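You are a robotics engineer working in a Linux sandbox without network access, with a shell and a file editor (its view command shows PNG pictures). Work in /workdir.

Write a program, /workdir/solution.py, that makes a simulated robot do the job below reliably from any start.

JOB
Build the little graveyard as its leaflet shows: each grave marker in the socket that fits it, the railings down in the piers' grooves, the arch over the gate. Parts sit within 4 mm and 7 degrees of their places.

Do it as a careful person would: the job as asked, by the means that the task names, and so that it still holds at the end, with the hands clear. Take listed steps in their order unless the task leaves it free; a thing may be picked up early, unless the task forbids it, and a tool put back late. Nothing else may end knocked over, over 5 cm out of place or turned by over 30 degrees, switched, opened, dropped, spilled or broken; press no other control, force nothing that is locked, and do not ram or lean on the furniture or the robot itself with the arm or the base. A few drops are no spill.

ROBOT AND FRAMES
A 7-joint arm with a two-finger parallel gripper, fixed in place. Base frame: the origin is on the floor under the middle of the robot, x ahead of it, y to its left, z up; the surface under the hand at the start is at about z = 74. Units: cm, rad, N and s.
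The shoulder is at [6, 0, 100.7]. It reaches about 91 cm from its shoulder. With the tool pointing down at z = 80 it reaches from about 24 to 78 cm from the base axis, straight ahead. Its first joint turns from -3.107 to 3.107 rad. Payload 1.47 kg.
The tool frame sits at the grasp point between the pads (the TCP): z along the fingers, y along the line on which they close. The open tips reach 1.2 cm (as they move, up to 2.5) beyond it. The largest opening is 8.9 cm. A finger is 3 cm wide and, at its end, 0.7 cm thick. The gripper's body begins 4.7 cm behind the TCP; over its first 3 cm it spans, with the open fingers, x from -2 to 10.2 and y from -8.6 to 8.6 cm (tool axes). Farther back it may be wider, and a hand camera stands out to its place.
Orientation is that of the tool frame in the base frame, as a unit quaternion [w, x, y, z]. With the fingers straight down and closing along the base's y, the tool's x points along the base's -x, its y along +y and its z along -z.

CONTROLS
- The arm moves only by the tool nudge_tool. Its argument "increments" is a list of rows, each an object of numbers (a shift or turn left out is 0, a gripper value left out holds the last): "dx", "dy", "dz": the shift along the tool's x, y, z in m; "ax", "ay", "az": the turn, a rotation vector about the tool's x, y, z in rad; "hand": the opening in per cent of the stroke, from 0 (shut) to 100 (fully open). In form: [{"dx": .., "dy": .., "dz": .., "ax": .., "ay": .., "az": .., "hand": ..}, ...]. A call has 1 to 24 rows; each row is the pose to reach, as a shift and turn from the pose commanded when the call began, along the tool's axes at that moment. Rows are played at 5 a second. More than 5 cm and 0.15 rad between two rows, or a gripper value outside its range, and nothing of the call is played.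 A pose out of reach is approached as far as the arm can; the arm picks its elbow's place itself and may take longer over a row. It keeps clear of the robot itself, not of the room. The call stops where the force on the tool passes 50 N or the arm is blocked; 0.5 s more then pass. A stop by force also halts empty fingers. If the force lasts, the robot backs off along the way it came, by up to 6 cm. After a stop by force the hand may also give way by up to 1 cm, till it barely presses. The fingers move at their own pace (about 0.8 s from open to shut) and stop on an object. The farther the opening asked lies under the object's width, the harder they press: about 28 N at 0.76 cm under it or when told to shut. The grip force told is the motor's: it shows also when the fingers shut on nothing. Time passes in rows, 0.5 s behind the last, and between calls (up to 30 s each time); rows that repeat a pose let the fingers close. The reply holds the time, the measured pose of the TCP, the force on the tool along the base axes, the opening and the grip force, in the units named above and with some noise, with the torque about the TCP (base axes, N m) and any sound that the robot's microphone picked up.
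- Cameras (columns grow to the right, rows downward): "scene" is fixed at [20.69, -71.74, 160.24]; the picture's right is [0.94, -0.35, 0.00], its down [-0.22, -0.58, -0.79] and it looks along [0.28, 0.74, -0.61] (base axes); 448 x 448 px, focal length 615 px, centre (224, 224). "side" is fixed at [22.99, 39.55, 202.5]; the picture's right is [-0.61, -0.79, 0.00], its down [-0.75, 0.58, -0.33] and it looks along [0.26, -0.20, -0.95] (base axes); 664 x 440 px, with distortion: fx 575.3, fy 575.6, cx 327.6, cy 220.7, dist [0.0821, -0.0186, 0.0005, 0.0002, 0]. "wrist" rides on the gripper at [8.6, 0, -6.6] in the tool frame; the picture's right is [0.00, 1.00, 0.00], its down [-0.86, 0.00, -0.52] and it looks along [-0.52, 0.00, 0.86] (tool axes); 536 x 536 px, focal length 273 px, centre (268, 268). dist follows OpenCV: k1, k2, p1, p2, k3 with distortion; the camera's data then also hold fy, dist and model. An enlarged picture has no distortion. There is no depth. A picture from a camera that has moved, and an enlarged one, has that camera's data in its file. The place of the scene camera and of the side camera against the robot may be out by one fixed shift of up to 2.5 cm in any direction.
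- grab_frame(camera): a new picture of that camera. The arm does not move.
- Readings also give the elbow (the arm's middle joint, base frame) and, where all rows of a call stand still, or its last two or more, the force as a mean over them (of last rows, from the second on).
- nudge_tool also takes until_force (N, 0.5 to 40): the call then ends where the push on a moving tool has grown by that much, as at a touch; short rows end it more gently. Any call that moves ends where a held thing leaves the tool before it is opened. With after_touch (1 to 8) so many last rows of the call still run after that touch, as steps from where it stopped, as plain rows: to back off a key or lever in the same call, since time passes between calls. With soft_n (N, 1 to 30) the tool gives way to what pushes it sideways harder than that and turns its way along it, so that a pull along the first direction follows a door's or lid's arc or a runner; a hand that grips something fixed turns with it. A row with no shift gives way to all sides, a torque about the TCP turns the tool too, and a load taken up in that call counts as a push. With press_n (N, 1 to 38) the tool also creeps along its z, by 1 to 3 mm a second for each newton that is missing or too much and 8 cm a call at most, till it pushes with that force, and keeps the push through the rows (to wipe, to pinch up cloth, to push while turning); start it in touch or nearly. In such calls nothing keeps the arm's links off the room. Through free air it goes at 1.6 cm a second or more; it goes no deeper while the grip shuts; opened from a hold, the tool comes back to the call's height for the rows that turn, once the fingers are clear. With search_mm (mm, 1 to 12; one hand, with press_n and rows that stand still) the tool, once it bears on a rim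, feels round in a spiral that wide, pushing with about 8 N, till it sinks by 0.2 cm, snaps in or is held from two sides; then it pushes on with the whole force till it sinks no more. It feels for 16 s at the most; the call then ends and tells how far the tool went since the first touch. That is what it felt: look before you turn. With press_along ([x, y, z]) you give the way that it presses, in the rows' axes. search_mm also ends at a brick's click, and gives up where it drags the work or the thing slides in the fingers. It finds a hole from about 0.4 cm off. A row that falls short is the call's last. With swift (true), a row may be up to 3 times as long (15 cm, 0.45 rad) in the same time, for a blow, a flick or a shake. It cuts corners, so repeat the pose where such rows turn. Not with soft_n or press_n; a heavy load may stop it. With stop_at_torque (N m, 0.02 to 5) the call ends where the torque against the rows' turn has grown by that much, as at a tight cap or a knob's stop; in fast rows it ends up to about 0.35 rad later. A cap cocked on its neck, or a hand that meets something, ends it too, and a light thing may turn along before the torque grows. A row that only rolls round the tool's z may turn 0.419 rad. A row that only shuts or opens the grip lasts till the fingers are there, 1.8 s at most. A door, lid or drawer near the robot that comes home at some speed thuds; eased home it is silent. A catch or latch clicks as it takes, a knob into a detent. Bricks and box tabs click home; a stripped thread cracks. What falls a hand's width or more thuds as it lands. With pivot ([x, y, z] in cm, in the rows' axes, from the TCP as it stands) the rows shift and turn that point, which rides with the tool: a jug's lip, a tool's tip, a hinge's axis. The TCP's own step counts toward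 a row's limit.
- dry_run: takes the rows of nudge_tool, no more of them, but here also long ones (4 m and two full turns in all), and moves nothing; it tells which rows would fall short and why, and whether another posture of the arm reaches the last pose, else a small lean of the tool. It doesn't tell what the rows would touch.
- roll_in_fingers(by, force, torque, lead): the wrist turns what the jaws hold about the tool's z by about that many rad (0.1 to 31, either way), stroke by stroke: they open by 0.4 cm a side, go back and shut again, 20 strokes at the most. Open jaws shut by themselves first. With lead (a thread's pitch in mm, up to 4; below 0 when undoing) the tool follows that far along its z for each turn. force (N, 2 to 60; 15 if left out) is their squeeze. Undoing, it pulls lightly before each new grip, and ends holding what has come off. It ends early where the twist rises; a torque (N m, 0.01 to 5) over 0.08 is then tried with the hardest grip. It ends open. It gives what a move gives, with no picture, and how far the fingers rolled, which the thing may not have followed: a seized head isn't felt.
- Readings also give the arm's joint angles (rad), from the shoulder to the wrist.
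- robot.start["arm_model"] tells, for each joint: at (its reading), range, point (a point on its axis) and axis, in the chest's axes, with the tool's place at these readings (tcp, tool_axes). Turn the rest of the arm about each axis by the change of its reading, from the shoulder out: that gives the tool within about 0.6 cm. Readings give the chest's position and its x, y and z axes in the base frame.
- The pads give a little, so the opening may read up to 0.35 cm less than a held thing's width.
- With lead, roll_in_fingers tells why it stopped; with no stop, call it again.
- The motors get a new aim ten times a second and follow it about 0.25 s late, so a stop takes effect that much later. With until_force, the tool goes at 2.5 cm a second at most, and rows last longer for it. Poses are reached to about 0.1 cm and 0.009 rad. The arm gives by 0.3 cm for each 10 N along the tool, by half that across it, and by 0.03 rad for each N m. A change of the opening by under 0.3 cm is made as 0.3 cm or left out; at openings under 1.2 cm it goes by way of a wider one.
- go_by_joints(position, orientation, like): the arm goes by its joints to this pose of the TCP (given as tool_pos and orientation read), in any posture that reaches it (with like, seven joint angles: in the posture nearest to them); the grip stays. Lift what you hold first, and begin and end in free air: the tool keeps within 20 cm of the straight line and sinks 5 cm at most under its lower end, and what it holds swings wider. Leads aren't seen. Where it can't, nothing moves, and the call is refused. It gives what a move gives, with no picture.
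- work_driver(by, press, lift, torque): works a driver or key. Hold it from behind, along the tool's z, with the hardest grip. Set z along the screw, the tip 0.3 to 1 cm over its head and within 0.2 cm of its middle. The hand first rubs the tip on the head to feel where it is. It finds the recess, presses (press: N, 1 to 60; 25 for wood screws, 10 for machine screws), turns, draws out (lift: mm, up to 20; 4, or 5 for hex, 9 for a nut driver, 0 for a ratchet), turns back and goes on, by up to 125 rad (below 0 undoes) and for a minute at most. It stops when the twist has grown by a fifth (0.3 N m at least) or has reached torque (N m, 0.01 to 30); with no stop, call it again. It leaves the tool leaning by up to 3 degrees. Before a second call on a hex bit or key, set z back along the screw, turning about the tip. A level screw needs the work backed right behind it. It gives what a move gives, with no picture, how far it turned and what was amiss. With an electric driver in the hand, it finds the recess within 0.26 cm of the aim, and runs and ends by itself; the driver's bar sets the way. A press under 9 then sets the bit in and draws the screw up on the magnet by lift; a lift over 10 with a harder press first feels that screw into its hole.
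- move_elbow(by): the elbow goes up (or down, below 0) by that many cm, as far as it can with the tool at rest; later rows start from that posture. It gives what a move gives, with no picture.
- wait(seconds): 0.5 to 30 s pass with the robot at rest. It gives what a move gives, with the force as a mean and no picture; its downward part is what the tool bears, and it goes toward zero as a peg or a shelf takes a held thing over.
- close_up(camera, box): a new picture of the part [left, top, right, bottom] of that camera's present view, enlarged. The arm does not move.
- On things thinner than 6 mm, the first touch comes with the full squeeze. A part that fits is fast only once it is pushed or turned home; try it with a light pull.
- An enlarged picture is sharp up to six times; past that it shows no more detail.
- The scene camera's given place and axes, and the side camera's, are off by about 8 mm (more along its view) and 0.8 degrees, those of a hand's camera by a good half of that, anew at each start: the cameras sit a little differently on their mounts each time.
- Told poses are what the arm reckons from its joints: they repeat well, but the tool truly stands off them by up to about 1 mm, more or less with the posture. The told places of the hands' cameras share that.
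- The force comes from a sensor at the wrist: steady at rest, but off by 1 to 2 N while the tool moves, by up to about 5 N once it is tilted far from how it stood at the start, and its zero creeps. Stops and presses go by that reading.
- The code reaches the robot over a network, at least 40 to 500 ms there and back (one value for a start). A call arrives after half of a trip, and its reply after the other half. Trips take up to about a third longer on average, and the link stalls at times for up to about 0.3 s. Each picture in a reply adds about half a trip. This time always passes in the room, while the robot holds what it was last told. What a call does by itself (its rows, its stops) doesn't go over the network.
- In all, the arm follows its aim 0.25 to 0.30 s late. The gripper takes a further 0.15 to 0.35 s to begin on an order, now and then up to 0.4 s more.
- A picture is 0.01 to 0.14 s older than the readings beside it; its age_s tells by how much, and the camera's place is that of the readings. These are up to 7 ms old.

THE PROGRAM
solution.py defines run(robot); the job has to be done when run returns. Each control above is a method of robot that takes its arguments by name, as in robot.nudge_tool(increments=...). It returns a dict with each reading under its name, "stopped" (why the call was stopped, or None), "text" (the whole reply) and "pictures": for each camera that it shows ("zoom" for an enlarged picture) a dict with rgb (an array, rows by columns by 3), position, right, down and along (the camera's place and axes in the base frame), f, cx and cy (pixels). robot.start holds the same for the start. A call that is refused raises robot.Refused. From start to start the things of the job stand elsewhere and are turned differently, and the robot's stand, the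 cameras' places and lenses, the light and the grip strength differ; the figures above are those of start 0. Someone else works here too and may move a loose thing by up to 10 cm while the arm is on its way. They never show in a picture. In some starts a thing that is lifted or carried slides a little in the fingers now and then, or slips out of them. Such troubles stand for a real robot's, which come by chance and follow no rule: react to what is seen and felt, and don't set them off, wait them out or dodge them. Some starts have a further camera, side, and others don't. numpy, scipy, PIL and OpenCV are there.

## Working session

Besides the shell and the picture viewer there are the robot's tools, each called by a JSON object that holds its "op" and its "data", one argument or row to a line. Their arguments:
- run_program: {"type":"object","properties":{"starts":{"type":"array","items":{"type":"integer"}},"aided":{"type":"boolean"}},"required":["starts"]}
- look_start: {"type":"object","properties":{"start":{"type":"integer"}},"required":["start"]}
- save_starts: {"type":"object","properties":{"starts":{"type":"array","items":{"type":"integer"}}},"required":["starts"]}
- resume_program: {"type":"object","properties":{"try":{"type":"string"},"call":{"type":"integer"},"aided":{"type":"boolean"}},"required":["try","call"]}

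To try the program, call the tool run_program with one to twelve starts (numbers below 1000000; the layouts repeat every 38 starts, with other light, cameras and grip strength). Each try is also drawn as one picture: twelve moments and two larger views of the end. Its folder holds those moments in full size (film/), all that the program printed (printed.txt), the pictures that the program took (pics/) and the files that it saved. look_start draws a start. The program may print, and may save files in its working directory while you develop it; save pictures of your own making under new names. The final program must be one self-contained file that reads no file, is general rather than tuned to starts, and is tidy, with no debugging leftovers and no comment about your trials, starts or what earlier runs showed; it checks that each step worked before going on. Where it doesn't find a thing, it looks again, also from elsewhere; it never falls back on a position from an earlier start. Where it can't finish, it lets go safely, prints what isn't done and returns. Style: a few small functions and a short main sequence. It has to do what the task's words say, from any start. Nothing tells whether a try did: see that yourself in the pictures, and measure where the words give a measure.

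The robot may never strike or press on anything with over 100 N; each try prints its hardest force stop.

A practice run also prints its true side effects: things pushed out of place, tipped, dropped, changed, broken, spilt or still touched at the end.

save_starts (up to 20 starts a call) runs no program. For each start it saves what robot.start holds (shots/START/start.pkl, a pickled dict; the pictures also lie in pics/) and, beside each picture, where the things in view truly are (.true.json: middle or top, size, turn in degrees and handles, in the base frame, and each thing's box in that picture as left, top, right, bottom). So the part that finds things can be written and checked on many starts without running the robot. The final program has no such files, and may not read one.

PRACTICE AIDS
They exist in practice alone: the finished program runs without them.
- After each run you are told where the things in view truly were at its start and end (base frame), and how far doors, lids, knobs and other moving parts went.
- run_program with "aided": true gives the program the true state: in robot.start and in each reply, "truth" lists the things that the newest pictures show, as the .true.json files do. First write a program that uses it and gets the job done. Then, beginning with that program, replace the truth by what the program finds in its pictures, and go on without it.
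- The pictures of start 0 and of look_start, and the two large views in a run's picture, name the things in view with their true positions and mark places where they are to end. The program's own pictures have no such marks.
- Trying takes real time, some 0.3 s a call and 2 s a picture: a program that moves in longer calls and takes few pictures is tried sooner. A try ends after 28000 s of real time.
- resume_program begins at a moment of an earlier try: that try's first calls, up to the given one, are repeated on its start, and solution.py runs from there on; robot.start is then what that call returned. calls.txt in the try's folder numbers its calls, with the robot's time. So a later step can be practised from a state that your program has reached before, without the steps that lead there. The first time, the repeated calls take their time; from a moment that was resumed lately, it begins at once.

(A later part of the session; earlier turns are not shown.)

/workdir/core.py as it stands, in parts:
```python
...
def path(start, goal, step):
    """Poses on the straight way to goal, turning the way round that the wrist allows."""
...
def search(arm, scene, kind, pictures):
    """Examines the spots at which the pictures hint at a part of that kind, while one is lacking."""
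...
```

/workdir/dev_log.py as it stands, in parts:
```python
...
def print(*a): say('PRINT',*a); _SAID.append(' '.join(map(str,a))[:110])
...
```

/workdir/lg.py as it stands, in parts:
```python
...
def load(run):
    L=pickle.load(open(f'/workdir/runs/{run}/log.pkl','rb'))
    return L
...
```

```bash
cd /workdir && for s in 19 33 35 32 34; do echo start $s; grep -n "==\|PRINT" runs/016_start$s/log.txt | grep -v " A .*tilt 0 " | cut -c1-170; done
```

```text
start 19
19:== survey call 20 [15s]
101:== cross A [ 43.2 -34.7  75.5] tilt 78 w 1.0 d 1.0 tip 0.0 pick lean 58 roll -0.1 cam 0.8 put lean 20 roll -1.8 cam -0.3 goal [ 65.  -15.8  77. ] call 90 [254s]
192:PRINT the headstone does not sit in its place
195:== survey call 146 [310s]
292:== short pier A [56.8 20.1 78.8] tilt 1 w 2.0 d 1.0 tip 0.0 pick lean 1 roll 0.4 cam 0.0 put lean 0 roll 1.6 cam -0.0 goal [55.7  3.2 77. ] call 216 [451s]
304:PRINT DROP
307:== survey call 228 [462s]
428:PRINT DROP
431:== survey call 324 [641s]
470:== railing A [74.3  1.5 77.5] tilt 1 w 0.5 d 0.5 tip 0.0 pick lean 10 roll -1.5 cam -0.2 put lean 10 roll -1.6 cam -0.2 goal [55.6 -0.6 77. ] call 366 [766s]
516:== railing D [72.3 17.6 75.7] tilt 81 w 5.05 d 0.2 tip 0.0 pick lean 11 roll 1.4 cam 0.1 put lean 0 roll -0.1 cam -0.0 goal [42.8 -7.9 74.1] call 390 [811s]
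529:PRINT the railing was not gripped
532:== survey call 404 [825s]
571:== railing D [72.6 17.7 75.8] tilt 80 w 5.05 d 0.2 tip 0.0 pick lean 11 roll 1.5 cam 0.1 put lean 0 roll -0.1 cam -0.0 goal [42.8 -7.9 74.1] call 447 [952s]
584:PRINT the railing was not gripped
587:== survey call 460 [969s]
625:== railing D [73.  17.9 75.8] tilt 88 w 6.5 d 0.2 tip 0.0 pick lean 12 roll -0.1 cam 0.0 put lean 0 roll -1.7 cam 0.0 goal [42.8 -7.9 74.1] call 501 [1107s]
655:== railing B [42.8 -5.2 74.1] tilt 90 w 6.5 d 0.17 tip 0.0 pick lean 40 roll -1.7 cam -0.6 put lean 50 roll 0.2 cam 0.8 goal [74.4 13.5 74.8] call 529 [1147s]
816:== survey call 630 [1285s]
start 33
19:== survey call 20 [13s]
99:PRINT DROP
102:== survey call 105 [291s]
234:== cross D [ 60.4 -23.3  76.2] tilt 88 w 8.2 d 0.55 tip 0.0 pick lean 7 roll 1.0 cam 0.1 put lean 40 roll -0.1 cam 0.6 goal [42.8 -8.  74.7] call 211 [571s]
262:== cross A [42.9 -5.4 74.7] tilt 93 w 4.0 d 0.35 tip 0.0 pick lean 43 roll -1.7 cam -0.7 put lean 50 roll -0.3 cam 0.8 goal [ 65.  -15.8  77. ] call 237 [604s]
275:PRINT a move was stopped: stopped in row 13: the held thing left the tool; the commanded pose is now the measured one
280:== survey call 254 [621s]
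324:== cross A [42.4  2.1 74.6] tilt 93 w 4.0 d 0.35 tip 0.0 pick lean 33 roll -2.1 cam -0.6 put lean 60 roll -0.3 cam 0.9 goal [ 65.  -15.8  77. ] call 304 [756s]
524:== railing A [74.3 13.4 77.5] tilt 1 w 0.5 d 1.0 tip 0.0 pick lean 1 roll -1.4 cam -0.0 put lean 0 roll -1.6 cam 0.0 goal [55.6 -0.6 77. ] call 430 [897s]
572:== railing A [74.3  1.5 77.5] tilt 1 w 0.5 d 1.0 tip 0.0 pick lean 1 roll -1.5 cam -0.0 put lean 0 roll -1.9 cam 0.0 goal [ 55.6 -15.4  77. ] call 457 [927s]
620:== gate A [74.3 -9.6 78.7] tilt 1 w 0.5 d 1.0 tip 0.0 pick lean 1 roll -1.7 cam 0.0 put lean 0 roll -1.7 cam 0.0 goal [55.6 -8.  77. ] call 484 [963s]
633:PRINT DROP
636:== survey call 498 [974s]
689:== gate D [70.  -9.7 76.8] tilt 64 w 4.7 d 0.17 tip 0.0 pick lean 6 roll -0.1 cam -0.1 put lean 20 roll 1.5 cam 0.3 goal [42.8 -8.  74.2] call 566 [1116s]
725:== gate B [42.9 -5.4 74.2] tilt 90 w 4.7 d 0.17 tip 0.0 pick lean 40 roll -1.6 cam -0.6 put lean 50 roll 0.2 cam 0.8 goal [74.4 13.4 76. ] call 605 [1157s]
842:== survey call 687 [1261s]
start 35
19:== survey call 20 [15s]
312:== railing A [69.2 18.6 77.5] tilt 1 w 0.5 d 1.0 tip 0.0 pick lean 1 roll -1.3 cam -0.0 put lean 0 roll -1.5 cam -0.0 goal [50.6  4.5 77. ] call 224 [405s]
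324:PRINT DROP
327:== survey call 236 [416s]
424:== railing D [64.5 17.3 75. ] tilt 90 w 6.5 d 0.2 tip 0.0 pick lean 0 roll 0.3 cam -0.0 put lean 0 roll 1.6 cam 0.0 goal [37.8 -2.9 74.2] call 319 [608s]
454:== railing B [37.8 -0.3 74.2] tilt 90 w 6.5 d 0.17 tip 0.0 pick lean 40 roll -1.5 cam -0.6 put lean 50 roll 0.3 cam 0.8 goal [69.3 18.6 74.8] call 345 [651s]
462:PRINT the railing is not where it was
465:== survey call 353 [660s]
514:== railing B [41.7  7.6 74.2] tilt 90 w 6.5 d 0.17 tip 0.0 pick lean 40 roll -1.3 cam -0.6 put lean 50 roll 0.3 cam 0.8 goal [69.3 18.6 74.8] call 409 [845s]
665:PRINT DROP
668:== survey call 511 [984s]
700:== arch A [ 69.8 -19.8  75.7] tilt 95 w 1.95 d 0.17 tip 0.0 pick lean 58 roll -0.7 cam 0.8 put lean 48 roll 0.1 cam -0.5 goal [50.6 -2.9 85.5] call 546 [1076s]
738:== survey call 573 [1106s]
start 32
19:== survey call 20 [15s]
91:PRINT DROP
94:== survey call 97 [285s]
384:== railing A [74.3  3.5 77.6] tilt 1 w 0.5 d 1.0 tip 0.0 pick lean 1 roll -1.5 cam 0.0 put lean 0 roll -1.8 cam -0.0 goal [ 55.6 -10.7  77.1] call 291 [634s]
430:== railing A [74.3 -8.6 77.6] tilt 1 w 0.5 d 1.0 tip 0.0 pick lean 1 roll 1.4 cam -0.0 put lean 0 roll 1.1 cam 0.0 goal [ 55.6 -25.5  77.1] call 315 [670s]
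488:PRINT DROP
491:== survey call 352 [720s]
528:== gate D [ 60.5 -16.9  77.3] tilt 90 w 4.7 d 0.2 tip 0.0 pick lean 0 roll -0.2 cam -0.0 put lean 0 roll -2.0 cam -0.0 goal [ 42.8 -18.1  74.3] call 390 [848s]
558:== gate B [ 42.7 -15.4  74.3] tilt 90 w 4.7 d 0.17 tip 0.0 pick lean 30 roll -1.9 cam -0.5 put lean 60 roll 0.1 cam 0.9 goal [74.2  3.5 76.1] call 417 [902s]
675:== survey call 500 [1018s]
start 34
19:== survey call 20 [15s]
146:== headstone A [ 65.1 -34.3  78.2] tilt 1 w 1.2 d 1.0 tip 0.0 pick lean 1 roll -0.3 cam 0.0 put lean 0 roll -1.6 cam 0.0 goal [60.  -0.1 77. ] call 128 [309s]
159:PRINT DROP
162:== survey call 140 [318s]
369:== railing A [69.3 13.6 77.6] tilt 1 w 0.5 d 1.0 tip 0.0 pick lean 1 roll -1.4 cam 0.0 put lean 0 roll -1.6 cam 0.0 goal [50.6 -0.5 77. ] call 276 [558s]
473:PRINT DROP
476:== survey call 334 [630s]
515:== gate D [64.8 -9.  76.9] tilt 64 w 4.7 d 0.35 tip 0.0 pick lean 26 roll -0.0 cam -0.4 put lean 0 roll 1.5 cam -0.0 goal [37.8 -7.9 74.2] call 376 [761s]
546:== gate B [37.9 -5.4 74.3] tilt 90 w 4.7 d 0.17 tip 0.0 pick lean 40 roll -1.7 cam -0.6 put lean 50 roll 0.2 cam 0.8 goal [69.3 13.6 76. ] call 406 [809s]
663:== survey call 488 [918s]
```

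```bash
cd /workdir && sed -n '221,262p' runs/016_start36/log.txt | cut -c1-210; echo ...; sed -n '905,960p' runs/016_start36/log.txt | cut -c1-210
```

```text
== headstone A [ 68.4 -33.3  78.2] tilt 1 w 1.2 d 1.0 tip 0.0 pick lean 1 roll 1.3 cam 0.0 put lean 0 roll -1.5 cam -0.0 goal [59.6  4.9 77.3] call 241 [687s]
  t695 c243 travel op 2.5999999999999996 uf None -> [ 67.75 -32.74  90.73] err [ 0.11  0.01 -0.06] rot 0.4 F [-0.3  0.1 -0.3] w 2.59 q3567 [-0.4  0.3  1.5  1.2]  
  t697 c245 travel op None uf None -> [ 67.58 -32.73  90.81] err [-0.06  0.02  0.02] rot 0.1 F [-0.6  0.5 -0.1] w 2.59 q3567 [-0.4  0.3  1.4  1.2]  
   fit p75 confirm headstone share 1.00 d [0.03 0.01 0.01] [-0.2  0.   0.4] at [ 68.39 -33.32  76.44] | true-est [-0.01 -0.12  0.06] tilt 0 est 1.3 yaw -2
   fit p75 confirm headstone share 1.00 d [-0.02  0.01  0.01] [-0.2  0.   0.4] at [ 68.39 -33.32  76.44] | true-est [-0.01 -0.12  0.06] tilt 0 est 1.3 yaw -2
  t698 c247 pick op None uf None -> [ 67.57 -32.72  90.81] err [-0.1  -0.01  0.02] rot 0.5 F [-0.5 -0.2  0. ] w 2.59 q3567 [-0.4  0.3  1.4  1.2]  
  t704 c248 pick op None uf 6.0 -> [ 68.42 -33.18  81.32] err [-0.01  0.04 -0.01] rot 0.2 F [-0.6  0.5  0.3] w 2.59 q3567 [-0.4  0.3  1.2  1.2]  
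   fit p76 confirm headstone share 0.83 d [-0.09  0.1   0.02] [-0.1 -0.1 -0.8] at [ 68.3  -33.22  76.46] | true-est [ 0.09 -0.22  0.04] tilt 0 est 1.4 yaw -1
   fit p76 confirm headstone share 0.81 d [ 0.   -0.05  0.02] [-0.1 -0.2 -0.6] at [ 68.28 -33.22  76.46] | true-est [ 0.11 -0.23  0.04] tilt 0 est 1.4 yaw -2
  t705 c250 pick op None uf None -> [ 68.37 -33.13  81.37] err [ 0.04 -0.02  0.02] rot 0.1 F [-0.2  0.2 -0.2] w 2.59 q3567 [-0.4  0.3  1.2  1.2]  
  t708 c251 pick op 0 uf None -> [ 68.37 -33.13  81.35] err [ 0.03 -0.02 -0.  ] rot 0.1 F [-0.2  0.3 -0.1] w 1.19 q3567 [-0.4  0.3  1.2  1.2]  
  t711 c252 pick op None uf None -> [ 66.7  -32.3   94.82] err [-0.05 -0.03  0.05] rot 0.1 F [-0.4  0.3  0. ] w 1.19 q3567 [-0.4  0.3  1.5  1.2]  
  t719 c254 travel op None uf None -> [59.66  4.93 94.65] err [ 0.05  0.03 -0.1 ] rot 0.4 F [-0.5  0.1 -0.4] w 1.19 q3567 [ 0.2 -0.1  1.1 -1.5]  
   fit p77 sight headstone share 0.71 d [ 0.    0.03 -0.09] [ 0.3  0.1 -0.1] at [59.67  4.93 89.85] | true-est [ 0.02  0.07 -0.05] tilt 1 est 0.3 yaw -0
   fit p77 sight headstone share 0.72 d [ 0.01  0.03 -0.05] [ 0.3  0.1 -0.1] at [59.67  4.93 89.85] | true-est [ 0.02  0.07 -0.05] tilt 1 est 0.3 yaw -0
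   fit p77 sight headstone share 0.78 d [ 0.02  0.03 -0.01] [ 0.6  0.9 -0.3] at [59.65  5.08 90.07] | true-est [ 0.03 -0.16 -0.27] tilt 1 est 2.7 yaw -1
   slide [ 0.36  0.04 -0.33] [ 0.5 -2.5 -0.3] | true-est [ 0.03 -0.16 -0.27] tilt 1 est 2.7 yaw -1
  t725 c256 lower op None uf 5 -> [59.62  4.5  83.77] err [ 0.04 -0.04 -0.05] rot 0.2 F [-0.9  0.2 -0.6] w 1.19 q3567 [ 0.1 -0.   0.8 -1.5]  
   lower to 2.00 got 1.95
   fit p78 sight headstone share 0.98 d [-0.01  0.    0.03] [ 0.1  0.1 -0. ] at [59.66  4.86 79.18] | true-est [ 0.14 -0.15 -0.28] tilt 2 est 0.2 yaw -1
   fit p78 sight headstone share 0.98 d [-0.01  0.    0.03] [ 0.1  0.1 -0. ] at [59.66  4.86 79.18] | true-est [ 0.14 -0.15 -0.28] tilt 2 est 0.2 yaw -1
   fit p78 sight headstone share 0.94 d [-0.    0.01  0.01] [ 0.1 -0.1 -0. ] at [59.67  4.82 79.1 ] | true-est [ 0.14 -0.09 -0.2 ] tilt 2 est 1.1 yaw -1
   slide [-0.02  0.01  0.03] [ 0.1  0.1 -0. ] | true-est [ 0.14 -0.15 -0.28] tilt 2 est 0.2 yaw -1
   fit p78 aim site share 0.39 d [ 0.06 -0.13  0.  ] [-0.  0.  0.] at [55.52 -3.09 77.26] 
  t726 c258 lower op None uf 5 -> [59.57  4.47 83.66] err [ 0.12 -0.02 -0.09] rot 0.2 F [-0.4  0.2 -0.2] w 1.19 q3567 [ 0.1 -0.   0.8 -1.5]  
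   lower to 1.90 got 1.81
  t729 c259 lower op None uf 12 -> [59.62  4.49 83.57] err [0.17 0.   1.02] rot 0.1 F [-0.3 -0.1  0.5] w 1.19 q3567 [ 0.1 -0.   0.8 -1.5] TOUCH 
   lower to 0.70 got 1.72
  t730 c260 lower op None uf 5 -> [59.33  4.43 83.76] err [-0.12 -0.06 -0.09] rot 0.1 F [-0.1  0.3 -0.1] w 1.19 q3567 [ 0.1 -0.   0.8 -1.5]  
   lower to 2.00 got 1.91
   fit p79 sight headstone share 0.98 d [-0.01  0.    0.01] [0.  0.1 0. ] at [59.37  4.77 79.15] | true-est [ 0.13 -0.16 -0.25] tilt 2 est 0.1 yaw -1
   fit p79 sight headstone share 0.98 d [-0.01  0.    0.01] [0.  0.1 0. ] at [59.37  4.77 79.15] | true-est [ 0.13 -0.16 -0.25] tilt 2 est 0.1 yaw -1
   fit p79 sight headstone share 0.98 d [-0.01  0.    0.01] [0.  0.1 0. ] at [59.37  4.77 79.15] | true-est [ 0.13 -0.16 -0.25] tilt 2 est 0.1 yaw -1
   slide [-0.02  0.    0.01] [0.  0.1 0. ] | true-est [ 0.13 -0.16 -0.25] tilt 2 est 0.1 yaw -1
   fit p79 aim site share 0.38 d [ 0.04 -0.11  0.  ] [-0. -0.  0.] at [55.54 -3.07 77.26] 
  t731 c262 lower op None uf 5 -> [59.34  4.43 83.76] err [-0.13 -0.09 -0.  ] rot 0.1 F [-0.2  0.4 -0.2] w 1.19 q3567 [ 0.1 -0.   0.8 -1.5]  
   lower to 1.90 got 1.90
  t734 c263 lower op None uf 12 -> [59.5   4.47 83.57] err [ 0.03 -0.05  1.01] rot 0.2 F [ 0.  -0.1  1.2] w 1.19 q3567 [ 0.1 -0.   0.8 -1.5] TOUCH 
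   lower to 0.70 got 1.71
  t735 c264 lower op None uf 5 -> [59.31  4.48 83.77] err [-0.16 -0.04 -0.09] rot 0.2 F [-0.2  0.2  0. ] w 1.19 q3567 [ 0.1 -0.   0.8 -1.5]  
   lower to 2.00 got 1.91
   fit p80 sight headstone share 0.98 d [-0.01  0.    0.01] [ 0.   0.1 -0. ] at [59.34  4.8  79.16] | true-est [ 0.05 -0.1  -0.16] tilt 2 est 0.1 yaw -1
...
  t2543 c845 travel op None uf None -> [57.46  4.81 92.74] err [-0.02 -0.02  0.04] rot 0.2 F [-0.4  1.   0.2] w 3.60 q3567 [ 1.4  3.1  0.3 -2.8]  
  t2545 c847 travel op None uf None -> [57.47  4.82 92.73] err [-0.01 -0.01  0.03] rot 0.3 F [-0.6  1.2  0.2] w 3.60 q3567 [ 1.4  3.   0.3 -2.8]  
   fit p265 sight headstone share 0.80 d [-0.03  0.06  0.05] [-0.2  0.1 -0.5] at [59.59  4.82 89.85] | true-est [ 0.22 -0.03 -0.05] tilt 1 est 0.4 yaw -1
   fit p265 sight headstone share 0.79 d [-0.02  0.06 -0.09] [-0.2 -0.  -0.4] at [59.59  4.82 89.83] | true-est [ 0.21 -0.03 -0.03] tilt 1 est 0.3 yaw -1
   fit p265 sight headstone share 0.80 d [0.04 0.06 0.08] [-0.1  0.3 -0.5] at [59.57  4.83 89.92] | true-est [ 0.25 -0.03 -0.12] tilt 1 est 0.6 yaw -1
   slide [-0.06  0.07 -0.  ] [ 0.3  0.1 -0.4] | true-est [ 0.22 -0.03 -0.05] tilt 1 est 0.4 yaw -1
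  t2551 c849 lower op None uf 5 -> [57.48  4.9  82.14] err [-0.03 -0.   -0.01] rot 0.4 F [-0.7  0.9 -0.2] w 3.60 q3567 [ 1.9  3.   0.6 -2.3]  
   lower to 2.00 got 1.98
   fit p266 sight headstone share 0.85 d [-0.03  0.01  0.38] [-0.3 -0.9 -0.1] at [59.51  4.89 78.85] | true-est [ 0.25 -0.   -0.05] tilt 1 est 1.1 yaw -1
   fit p266 sight headstone share 0.81 d [-0.01  0.01 -0.  ] [-0.2 -0.4 -0.2] at [59.53  4.9  78.78] | true-est [ 0.23 -0.    0.02] tilt 1 est 1.4 yaw -1
   fit p266 sight headstone share 0.85 d [-0.01  0.01  0.03] [-0.3 -1.1 -0.2] at [59.52  4.9  78.8 ] | true-est [ 0.24 -0.   -0.  ] tilt 1 est 1.3 yaw -1
   slide [-0.31  0.01  0.17] [-0.  -0.9 -0.3] | true-est [ 0.25 -0.   -0.05] tilt 1 est 1.1 yaw -1
   fit p266 aim site share 0.82 d [-0.09 -0.07  0.  ] [-0.  0.  0.] at [55.72 -3.11 77.26] 
  t2552 c851 lower op None uf 5 -> [57.58  4.84 82.41] err [-0.02  0.02  0.01] rot 0.4 F [-0.4  1.1 -0.1] w 3.60 q3567 [ 1.9  3.   0.6 -2.3]  
   lower to 1.90 got 1.89
  t2556 c852 lower op None uf 6 -> [57.65  4.85 81.21] err [0.05 0.03 0.01] rot 0.2 F [1.7 0.7 0.6] w 3.60 q3567 [ 2.   3.   0.6 -2.3]  
   lower to 0.70 got 0.71
  t2559 c853 lower op None uf 4 -> [57.62  4.84 80.48] err [0.02 0.02 0.68] rot 0.4 F [-0.1  0.9  1.6] w 3.60 q3567 [ 2.   3.   0.6 -2.3] TOUCH 
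   lower to -0.70 got -0.01
  t2561 c854 put op 4.6 uf None -> [57.49  4.84 80.47] err [-0.13  0.   -0.01] rot 0.5 F [-0.6  0.9  0.2] w 4.61 q3567 [ 2.   3.   0.6 -2.3]  
  t2564 c855 put op None uf None -> [50.66  4.59 90.82] err [ 0.04 -0.11  0.04] rot 0.5 F [-0.4  0.8  0.6] w 4.61 q3567 [ 1.3  2.8  0.4 -2.3]  
   fit p267 check_seat headstone share 0.92 d [-0.04 -0.03 -0.01] [-0.4  0.6  0.1] at [59.74  4.81 77.25] | true-est [ 0.27 -0.03 -0.15] tilt 0 est 0.7 yaw -2
   fit p267 check_seat headstone share 0.72 d [ 0.05 -0.06 -0.01] [-1.   0.3  0.5] at [59.57  4.85 77.64] | true-est [ 0.46 -0.06 -0.54] tilt 0 est 1.0 yaw -2
== tall pier A [59.9 25.5 80.4] tilt 0 w 2.0 d 1.0 tip 0.0 pick lean 0 roll 0.4 cam -0.0 put lean 0 roll 1.6 cam 0.0 goal [50.3  0.4 77.3] call 856 [2193s]
  t2570 c857 travel op 3.4 uf None -> [59.89 25.41 90.82] err [-0.07 -0.06  0.05] rot 0.3 F [-0.5  0.8 -0.2] w 3.38 q3567 [ 1.9  0.8  1.3 -0.1]  
  t2573 c859 travel op None uf None -> [59.95 25.43 90.76] err [-0.01 -0.04 -0.01] rot 0.3 F [-0.4  1.1  0. ] w 3.38 q3567 [2.7 0.2 1.1 0.2]  
   fit p268 confirm tall pier share 0.36 d [ 0.05 -0.02 -0.  ] [0.3 0.1 3.6] at [59.94 25.53 76.59] | true-est [ 0.84  0.01 -0.14] tilt 0 est 0.7 yaw -6
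   fit p268 confirm tall pier share 0.41 d [-0.03 -0.07  0.  ] [-0.2  0.   3.5] at [60.12 25.36 76.6 ] | true-est [ 0.66  0.14 -0.15] tilt 0 est 0.4 yaw -3
PRINT the tall pier is not where it was
  t2576 c861 let_go op 4.38 uf None -> [59.95 25.43 90.75] err [-0.01 -0.03 -0.02] rot 0.3 F [-0.4  1.   0.1] w 4.39 q3567 [2.7 0.2 1.1 0.2]  
  t2578 c862 let_go op None uf None -> [59.9  25.39 93.73] err [-0.06 -0.01 -0.02] rot 0.0 F [-0.4  1.   0.2] w 4.39 q3567 [2.6 0.3 1.2 0.2]  
== survey call 862 [2197s]
  t2582 c863 travel op 8.9 uf None -> [55.58 27.32 98.55] err [ 0.05 -0.01 -0.  ] rot 0.6 F [-0.5  1.   0.5] w 8.89 q3567 [ 2.6  0.2  1.3 -1.5]  
  t2584 c865 travel op None uf None -> [55.57 27.32 98.55] err [ 0.04 -0.01 -0.  ] rot 0.4 F [-0.2  0.8 -0.1] w 8.89 q3567 [ 2.6  0.2  1.2 -1.5]  
  t2589 c867 travel op 8.9 uf None -> [67.1  21.19 98.54] err [ 0.   -0.02 -0.01] rot 0.4 F [-0.6  0.9 -0.1] w 8.89 q3567 [ 2.4  0.5  1.5 -0.2]  
  t2591 c869 travel op None uf None -> [67.11 21.25 98.52] err [ 0.01  0.04 -0.03] rot 0.4 F [-0.4  1.  -0.2] w 8.89 q3567 [ 2.9  0.1  1.4 -0.1]  
  t2596 c871 travel op 8.9 uf None -> [61.77  9.23 98.55] err [-0.04 -0.   -0.  ] rot 0.2 F [-0.1  1.  -0.1] w 8.89 q3567 [2.3 0.3 1.3 1.1]  
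  t2598 c873 travel op None uf None -> [61.75  9.17 98.45] err [-0.06 -0.06 -0.1 ] rot 0.3 F [-0.5  1.2 -0.1] w 8.89 q3567 [2.5 0.2 1.3 1.2]  
  t2601 c875 travel op 8.9 uf None -> [ 58.71 -12.62  98.57] err [-0.08 -0.09  0.01] rot 0.3 F [-0.5  0.4  0.2] w 8.89 q3567 [2.3 0.3 1.2 1.1]  
  t2604 c877 travel op None uf None -> [ 58.73 -12.59  98.63] err [-0.06 -0.06  0.07] rot 0.2 F [-0.3  1.2  0.2] w 8.89 q3567 [2.7 0.1 1.2 1.2]  
  t2608 c879 travel op 8.9 uf None -> [68.23 -3.48 98.64] err [ 0.   -0.01  0.08] rot 0.2 F [-0.4  0.8  0.4] w 8.89 q3567 [ 2.4  0.4  1.4 -0.2]  
  t2611 c881 travel op None uf None -> [68.22 -3.47 98.52] err [-0.01 -0.   -0.04] rot 0.3 F [-0.3  0.9  0. ] w 8.89 q3567 [ 2.6  0.3  1.4 -0.2]  
  t2615 c883 travel op 8.9 uf None -> [59.83  6.58 98.49] err [-0.02 -0.01 -0.07] rot 0.4 F [-0.5  1.   0.3] w 8.89 q3567 [ 2.5  0.2  1.2 -1.5]  
  t2617 c885 travel op None uf None -> [59.82  6.6  98.59] err [-0.03  0.01  0.03] rot 0.4 F [-0.1  0.6 -0.1] w 8.89 q3567 [ 2.5  0.2  1.2 -1.4]  
  t2620 c887 travel op 8.9 uf None -> [ 63.78 -15.52  98.67] err [-0.02 -0.05  0.11] rot 0.2 F [-0.5  0.8  0.3] w 8.89 q3567 [ 2.3  0.4  1.4 -1.6]  
  t2623 c889 travel op None uf None -> [ 63.77 -15.48  98.56] err [-0.03 -0.01  0.  ] rot 0.4 F [-0.1  1.3  0.2] w 8.89 q3567 [ 2.4  0.4  1.3 -1.5]  
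  t2627 c891 travel op 8.9 uf None -> [ 66.97 -26.24  98.52] err [-0.49  1.37 -0.04] rot 9.1 F [-0.6  0.7  0. ] w 8.89 q3567 [ 1.6  1.3  1.8 -0.5]  
  t2628 c892 travel op 8.9 uf None -> [ 67.03 -26.26  98.49] err [-0.43  1.35 -0.07] rot 8.2 F [0.  1.1 0. ] w 8.89 q3567 [ 1.6  1.3  1.8 -0.5]  
PRINT a move fell short
  t2629 c893 let_go op 8.9 uf None -> [ 67.03 -26.28  98.5 ] err [ 0.   -0.02  0.01] rot 0.0 F [0. 1. 0.] w 8.89 q3567 [ 1.6  1.3  1.8 -0.5]  
  t2630 c894 let_go op None uf None -> [ 66.91 -26.25  98.83] err [-0.11  0.02 -2.67] rot 0.0 F [-0.1  1.   0.3] w 8.89 q3567 [ 1.6  1.3  1.8 -0.5]  
  t2631 c895 let_go op None uf None -> [ 66.87 -26.21  99.27] err [-0.15  0.06 -2.23] rot 0.4 F [-0.3  0.3  0. ] w 8.89 q3567 [ 1.6  1.3  1.8 -0.5]  
PRINT a move fell short
  t2633 c896 let_go op 8.9 uf None -> [ 66.88 -26.19  99.26] err [ 0.01  0.02 -0.01] rot 0.1 F [-0.3  0.3 -0.1] w 8.89 q3567 [ 1.6  1.3  1.8 -0.5]  
  t2634 c897 let_go op None uf None -> [ 66.83 -26.1   99.81] err [-0.02  0.06 -2.45] rot 0.0 F [-0.1  0.6  0.1] w 8.89 q3567 [ 1.6  1.2  1.8 -0.5]  
  t2635 c898 let_go op None uf None -> [ 66.76 -26.   100.28] err [-0.09  0.16 -1.98] rot 0.0 F [-0.3  1.2  0.1] w 8.89 q3567 [ 1.6  1.2  1.8 -0.5]  
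```

```bash
cd /workdir && sed -n '148,194p' runs/016_start19/log.txt | cut -c1-210; echo ...; sed -n '514,531p' runs/016_start19/log.txt | cut -c1-210
```

```text
  t361 c127 travel op None uf None -> [65.05  0.07 94.43] err [ 0.    0.   -0.01] rot 0.5 F [ 0.1  0.  -0.2] w 1.20 q3567 [-0.4 -0.   1.2  1.6]  
   fit p41 sight headstone share 0.87 d [-0.02  0.02 -0.05] [ 0.  -0.4 -0.4] at [65.08 -0.15 89.61] | true-est [0.04 0.06 0.09] tilt 0 est 0.6 yaw -0
   fit p41 sight headstone share 0.88 d [-0.    0.02 -0.01] [ 0.   0.3 -0.4] at [65.08 -0.16 89.62] | true-est [0.04 0.07 0.08] tilt 0 est 0.7 yaw -0
   fit p41 sight headstone share 0.89 d [-0.    0.02 -0.06] [ 0.   0.5 -0.4] at [65.08 -0.16 89.62] | true-est [0.04 0.07 0.08] tilt 0 est 0.8 yaw -0
   slide [-0.    0.02 -0.05] [ 0.1 -0.4 -0.4] | true-est [0.04 0.06 0.09] tilt 0 est 0.6 yaw -0
  t367 c129 lower op None uf 5 -> [65.09  0.03 83.74] err [ 0.02 -0.03 -0.05] rot 0.1 F [ 0.3  0.  -0.3] w 1.20 q3567 [-0.3  0.   0.9  1.6]  
   lower to 2.00 got 1.95
   fit p42 sight headstone share 0.85 d [0. 0. 0.] [-0.   0.1 -0.1] at [65.06 -0.23 78.92] | true-est [0.04 0.03 0.08] tilt 0 est 0.2 yaw -1
   fit p42 sight headstone share 0.85 d [0. 0. 0.] [-0.   0.1 -0.1] at [65.06 -0.23 78.92] | true-est [0.04 0.03 0.08] tilt 0 est 0.2 yaw -1
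   fit p42 sight headstone share 0.85 d [0. 0. 0.] [-0.   0.1 -0.1] at [65.06 -0.23 78.92] | true-est [0.04 0.03 0.08] tilt 0 est 0.2 yaw -1
   slide [-0.  0.  0.] [-0.   0.1 -0.1] | true-est [0.04 0.03 0.08] tilt 0 est 0.2 yaw -1
   fit p42 aim site share 0.85 d [ 0.04 -0.06 -0.  ] [ 0. -0. -0.] at [60.76 -8.02 76.97] 
  t369 c131 lower op None uf 5 -> [65.01 -0.02 83.66] err [-0.   -0.03 -0.03] rot 0.2 F [ 0.4  0.2 -0.4] w 1.20 q3567 [-0.3  0.   0.9  1.6]  
   lower to 1.90 got 1.87
  t373 c132 lower op None uf 12 -> [65.04  0.06 83.21] err [0.03 0.05 0.72] rot 0.2 F [ 0.   0.6 -0.5] w 1.20 q3567 [-0.3  0.   0.9  1.6] TOUCH 
   lower to 0.70 got 1.42
  t374 c133 lower op None uf 5 -> [65.04 -0.09 83.87] err [ 0.03 -0.1   0.08] rot 0.2 F [ 0.3  0.1 -0.5] w 1.20 q3567 [-0.3  0.   0.9  1.6]  
   lower to 2.00 got 2.08
   fit p43 sight headstone share 0.88 d [-0.  0. -0.] [-0.1 -0.  -0.1] at [65.01 -0.35 79.05] | true-est [-0.01  0.05  0.05] tilt 0 est 0.2 yaw -1
   fit p43 sight headstone share 0.88 d [-0.  0. -0.] [-0.1 -0.  -0.1] at [65.01 -0.35 79.05] | true-est [-0.01  0.05  0.05] tilt 0 est 0.2 yaw -1
   fit p43 sight headstone share 0.88 d [-0.  0. -0.] [-0.1 -0.  -0.1] at [65.01 -0.35 79.05] | true-est [-0.01  0.05  0.05] tilt 0 est 0.2 yaw -1
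   slide [ 0.  0. -0.] [-0.  -0.  -0.1] | true-est [-0.01  0.05  0.05] tilt 0 est 0.2 yaw -1
   fit p43 aim site share 0.86 d [ 0.01 -0.02  0.01] [-0.  0.  0.] at [60.8  -7.98 76.98] 
  t376 c135 lower op None uf 5 -> [65.01 -0.06 83.7 ] err [-0.04 -0.11 -0.  ] rot 0.6 F [ 0.3  0.2 -0.5] w 1.20 q3567 [-0.3  0.   0.9  1.6]  
   lower to 1.90 got 1.90
  t380 c136 lower op None uf 12 -> [65.07 -0.03 83.32] err [ 0.02 -0.08  0.82] rot 0.4 F [-0.1  0.5  0.1] w 1.20 q3567 [-0.3  0.   0.9  1.6] TOUCH 
   lower to 0.70 got 1.52
  t381 c137 lower op None uf 5 -> [65.09  0.08 83.78] err [ 0.04  0.03 -0.02] rot 0.5 F [ 0.5  0.1 -0.5] w 1.20 q3567 [-0.3  0.   0.9  1.6]  
   lower to 2.00 got 1.98
   fit p44 sight headstone share 0.93 d [-0.  0. -0.] [-0.   0.  -0.1] at [65.06 -0.2  78.96] | true-est [ 0.04 -0.01  0.04] tilt 1 est 0.4 yaw -1
   fit p44 sight headstone share 0.93 d [-0.  0. -0.] [-0.   0.  -0.1] at [65.06 -0.2  78.96] | true-est [ 0.04 -0.01  0.04] tilt 1 est 0.4 yaw -1
   fit p44 sight headstone share 0.93 d [-0.  0. -0.] [-0.   0.  -0.1] at [65.06 -0.2  78.96] | true-est [ 0.04 -0.01  0.04] tilt 1 est 0.4 yaw -1
   slide [-0.  0. -0.] [-0.   0.  -0.1] | true-est [ 0.04 -0.01  0.04] tilt 1 est 0.4 yaw -1
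   fit p44 aim site share 0.94 d [-0.02  0.    0.  ] [ 0.  0. -0.] at [60.82 -7.95 76.98] 
  t383 c139 lower op None uf 5 -> [65.06  0.04 83.63] err [-0.01  0.04 -0.07] rot 0.5 F [ 0.3  0.1 -0.6] w 1.20 q3567 [-0.3  0.   0.9  1.6]  
   lower to 1.90 got 1.84
  t386 c140 lower op None uf 12 -> [65.04  0.06 82.43] err [-0.03  0.06 -0.07] rot 0.5 F [ 0.4  0.1 -0.5] w 1.20 q3567 [-0.3  0.   0.9  1.6]  
   lower to 0.70 got 0.64
  t390 c141 lower op None uf 10 -> [65.05  0.05 81.87] err [-0.02  0.05  0.77] rot 0.3 F [0.  0.  0.4] w 1.20 q3567 [-0.3  0.   0.9  1.6] TOUCH 
   lower to -0.70 got 0.07
  t392 c142 put op 2.2 uf None -> [65.05  0.05 81.87] err [0. 0. 0.] rot 0.0 F [0.2 0.1 0. ] w 2.19 q3567 [-0.3  0.   0.9  1.6]  
  t395 c143 put op None uf None -> [65.03  0.79 90.66] err [-0.04  0.01 -0.04] rot 0.0 F [ 0.3  0.1 -0.1] w 2.19 q3567 [-0.4 -0.   1.1  1.6]  
   fit p45 check_seat headstone share 0.92 d [0.01 0.02 0.01] [ 0.   0.1 -0.7] at [65.02 -0.2  76.98] | true-est [-0.02  0.01  0.12] tilt 0 est 0.1 yaw -0
   fit p45 check_seat headstone share 1.00 d [-0.01  0.02 -0.02] [-0.1  1.7 -0.9] at [65.01 -0.29 77.35] | true-est [-0.01  0.14 -0.25] tilt 0 est 1.7 yaw 0
PRINT the headstone does not sit in its place
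  t398 c145 let_go op 3.19 uf None -> [65.03  0.79 90.65] err [-0.03  0.01 -0.04] rot 0.0 F [ 0.5  0.1 -0.2] w 3.21 q3567 [-0.4 -0.   1.1  1.6]  
  t400 c146 let_go op None uf None -> [65.02  1.34 93.61] err [-0.02  0.   -0.04] rot 0.0 F [ 0.3  0.2 -0.1] w 3.21 q3567 [-0.4 -0.   1.2  1.6]  
...
   fit p122 check_seat railing share 0.89 d [-0.01  0.02 -0.01] [0.3 0.1 0.1] at [55.71 -0.6  76.96] | true-est [ 0.    0.1  -0.02] tilt 0 est 0.3 yaw 0
   fit p122 check_seat railing share 0.49 d [ 0.    0.01 -0.01] [ 0.1  0.5 -0.1] at [55.7  -0.57 77.67] | true-est [ 0.01  0.09 -0.72] tilt 0 est 0.5 yaw 0
== railing D [72.3 17.6 75.7] tilt 81 w 5.05 d 0.2 tip 0.0 pick lean 11 roll 1.4 cam 0.1 put lean 0 roll -0.1 cam -0.0 goal [42.8 -7.9 74.1] call 390 [811s]
  t1110 c392 travel op 6.449999999999999 uf None -> [71.19 17.88 90.83] err [-0.08  0.01 -0.02] rot 0.4 F [ 0.8  0.  -0.2] w 6.45 q3567 [-0.1 -0.   1.   1.5]  
   fit p123 confirm railing share 0.90 d [0.   0.03 0.02] [-0.3  0.  -0. ] at [69.87 16.68 75.31] | true-est [-0.19 -0.08  0.07] tilt 81 est 80.8 yaw 0
   fit p123 confirm railing share 0.90 d [0.   0.03 0.02] [-0.3  0.  -0. ] at [69.87 16.68 75.31] | true-est [-0.19 -0.08  0.07] tilt 81 est 80.8 yaw 0
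  t1112 c394 pick op None uf None -> [71.29 17.94 90.84] err [ 0.02  0.01 -0.01] rot 0.4 F [ 1.   0.2 -0.4] w 6.45 q3567 [-0.1 -0.   1.   1.5]  
  t1120 c396 pick op None uf 6.0 -> [71.92 17.79 77.76] err [-0.11 -0.01 -0.01] rot 0.2 F [ 1.  -0.1  0. ] w 6.45 q3567 [-0.1 -0.   0.7  1.5]  
   fit p124 confirm railing share 0.89 d [-0.   -0.01  0.02] [0.2 0.  0. ] at [69.87 16.67 75.32] | true-est [-0.19 -0.07  0.05] tilt 81 est 80.7 yaw 0
   fit p124 confirm railing share 0.89 d [-0.   -0.01  0.02] [0.2 0.  0. ] at [69.87 16.67 75.32] | true-est [-0.19 -0.07  0.05] tilt 81 est 80.7 yaw 0
  t1122 c398 pick op None uf None -> [71.91 17.79 77.78] err [-0.12  0.01 -0.01] rot 0.2 F [ 1.  -0.1 -0.2] w 6.45 q3567 [-0.1 -0.   0.7  1.5]  
  t1125 c399 deepen op None uf 3 -> [71.96 17.81 77.63] err [-0.04  0.03  0.36] rot 0.2 F [ 0.9 -0.1  0.6] w 6.45 q3567 [-0.1 -0.   0.7  1.5] TOUCH 
  t1126 c400 deepen op None uf None -> [71.96 17.79 77.94] err [ 0.   -0.02  0.  ] rot 0.2 F [ 0.8 -0.1 -0.1] w 6.45 q3567 [-0.1 -0.   0.7  1.5]  
  t1129 c401 pick op 0 uf None -> [71.95 17.83 77.93] err [-0.01  0.02 -0.01] rot 0.3 F [ 0.9 -0.5 -0.3] w 4.44 q3567 [-0.1  0.   0.7  1.5]  
  t1131 c402 pick op 6.449999999999999 uf None -> [71.95 17.83 77.94] err [-0.01  0.02  0.  ] rot 0.2 F [ 1.  -0.3 -0.2] w 6.39 q3567 [-0.1  0.   0.7  1.5]  
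PRINT the railing was not gripped
  t1134 c403 let_go op 7.39 uf None -> [71.95 17.83 77.94] err [-0.01  0.02  0.  ] rot 0.2 F [ 0.8 -0.4 -0.2] w 7.41 q3567 [-0.1  0.   0.7  1.5]  
  t1137 c404 let_go op None uf None -> [71.19 17.92 90.85] err [-0.   -0.02  0.  ] rot 0.0 F [ 1.   0.  -0.3] w 7.41 q3567 [-0.1 -0.   1.   1.5]  
```

```bash
cd /workdir && python - <<'EOF'
import re
for s in (19,32,33,34,35):
    print('start',s); prev=False; head=''
    for i,l in enumerate(open(f'runs/016_start{s}/log.txt')):
        if l.startswith('=='): head=l.strip()[:150]
        m=re.search(r'q3567 \[(.*?)\]',l)
        if m:
            q=[float(x) for x in m.group(1).split()]
            big=abs(q[0])>.9 or abs(q[1])>1.2 or q[2]<.15
            if big!=prev: print(i,'BIG' if big else 'ok ',l.split()[2],q,head if big else '')
            prev=big
EOF
grep -n -A6 "^def sight" src_bak2/h_work.py; python - <<'EOF'
import pickle
s=pickle.load(open('/workdir/shots/0/start.pkl','rb')) if __import__('os').path.exists('/workdir/shots/0/start.pkl') else None
print(s['arm_model'] if s else None)
EOF
```

```text
start 19
101 BIG travel [-0.9, -2.9, 0.3, 2.4] == cross A [ 43.2 -34.7  75.5] tilt 78 w 1.0 d 1.0 tip 0.0 pick lean 58 roll -0.1 cam 0.8 put lean 20 roll -1.8 cam -0.3 goal [ 65.  -15.8  77. ] call
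112 ok  travel [-0.2, -0.3, 1.1, -1.6] 
667 BIG travel [-0.0, -1.6, 0.1, 1.7] == railing B [42.8 -5.2 74.1] tilt 90 w 6.5 d 0.17 tip 0.0 pick lean 40 roll -1.7 cam -0.6 put lean 50 roll 0.2 cam 0.8 goal [74.4 13.5 74.8] call 529
687 ok  travel [0.2, -0.1, 1.4, 2.1] 
start 32
570 BIG travel [0.5, -2.6, 0.2, 2.4] == gate B [ 42.7 -15.4  74.3] tilt 90 w 4.7 d 0.17 tip 0.0 pick lean 30 roll -1.9 cam -0.5 put lean 60 roll 0.1 cam 0.9 goal [74.2  3.5 76.1] call 417
591 ok  travel [0.4, -0.3, 1.4, 2.1] 
start 33
216 BIG lower [0.0, -0.1, 0.0, 0.1] == headstone A [ 73.5 -40.3  78.2] tilt 0 w 3.6 d 1.0 tip 0.0 pick lean 30 roll -0.7 cam 0.5 put lean 30 roll -0.0 cam 0.5 goal [65.  -0.2 77. ] call 
230 ok  put [0.1, -0.0, 0.2, 0.0] 
244 BIG travel [-0.2, 0.2, -0.1, -0.4] == cross D [ 60.4 -23.3  76.2] tilt 88 w 8.2 d 0.55 tip 0.0 pick lean 7 roll 1.0 cam 0.1 put lean 40 roll -0.1 cam 0.6 goal [42.8 -8.  74.7] call 211 
255 ok  travel [-0.1, -0.1, 1.0, 2.0] 
328 BIG pick [-0.2, -1.3, 0.5, -0.7] == cross A [42.4  2.1 74.6] tilt 93 w 4.0 d 0.35 tip 0.0 pick lean 33 roll -2.1 cam -0.6 put lean 60 roll -0.3 cam 0.9 goal [ 65.  -15.8  77. ] call 3
335 ok  pick [-0.2, -0.8, 0.9, -1.3] 
336 BIG travel [-1.8, -2.6, 0.1, 1.8] == cross A [42.4  2.1 74.6] tilt 93 w 4.0 d 0.35 tip 0.0 pick lean 33 roll -2.1 cam -0.6 put lean 60 roll -0.3 cam 0.9 goal [ 65.  -15.8  77. ] call 3
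759 ok  put [-0.0, -0.7, 0.2, 0.8] 
start 34
558 BIG travel [0.0, -1.6, 0.1, 1.7] == gate B [37.9 -5.4 74.3] tilt 90 w 4.7 d 0.17 tip 0.0 pick lean 40 roll -1.7 cam -0.6 put lean 50 roll 0.2 cam 0.8 goal [69.3 13.6 76. ] call 406 [8
578 ok  travel [0.1, -0.0, 1.3, 2.0] 
start 35
527 BIG travel [0.2, -1.7, 0.3, 1.8] == railing B [41.7  7.6 74.2] tilt 90 w 6.5 d 0.17 tip 0.0 pick lean 40 roll -1.3 cam -0.6 put lean 50 roll 0.3 cam 0.8 goal [69.3 18.6 74.8] call 409
558 ok  travel [0.3, -0.1, 1.3, 2.1] 
701 BIG travel [0.4, 1.4, 0.6, -2.0] == arch A [ 69.8 -19.8  75.7] tilt 95 w 1.95 d 0.17 tip 0.0 pick lean 58 roll -0.7 cam 0.8 put lean 48 roll 0.1 cam -0.5 goal [50.6 -2.9 85.5] call 54
713 ok  travel [-0.2, -0.3, 1.8, 0.3] 
31:def sight(arm, scene, part, plan):
32-    """Measures how the part sits in the fingers, where it may have slid down and turned; returns the picture."""
33-    part.pose = arm.pose @ inv(plan.hold)
34-    picture = arm.look(part.corners, 1.5)
35-    pads = arm.pose @ pose((tip_reach(plan.width) - 1) * UP, (0, np.arctan2(-arm.pose[2, 0], -arm.pose[2, 2]), 0))
36-    slides, spread = raised(grid(z=(1, 0.05), b=(0.2, 0.015)), 0.5), (0.03, 0.04, 0.1, 0.006, 0.01, 0.01)
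37-    if lay(part, [picture], scene.things(part), pads, [grid(), slides], spread, 0.06) < 0.4:
{'at': [0.5777, 0.0281, 0.048, 1.91114, -0.00175, 1.20236, -2.51607], 'range': [[-3.05433, 3.05433], [-2.02458, 2.05949], [-3.05433, 3.05433], [-0.05236, 3.15905], [-3.05433, 3.05433], [-1.65806, 3.10669], [-3.05433, 3.05433]], 'point': [[6.0, 0.0, 0.0], [6.0, 0.0, 0.0], [6.69, 0.45, 29.29], [10.94, 3.52, 29.14], [39.1, 23.88, 24.03], [39.1, 23.88, 24.03], [45.26, 28.33, 14.33]], 'axis': [[0.0, 0.0, 1.0], [-0.5461, 0.8377, 0.0], [0.0236, 0.0154, 0.9996], [-0.5857, 0.8105, 0.0014], [0.7558, 0.5468, -0.3602], [-0.5862, 0.8101, -0.0003], [0.0002, -0.0003, -1.0]], 'slides': [False, False, False, False, False, False, False], 'tcp': [45.26, 28.33, -0.65], 'tool_axes': [[-1.0, -0.0009, -0.0002], [-0.0009, 1.0, -0.0003], [0.0002, -0.0003, -1.0]]}
```

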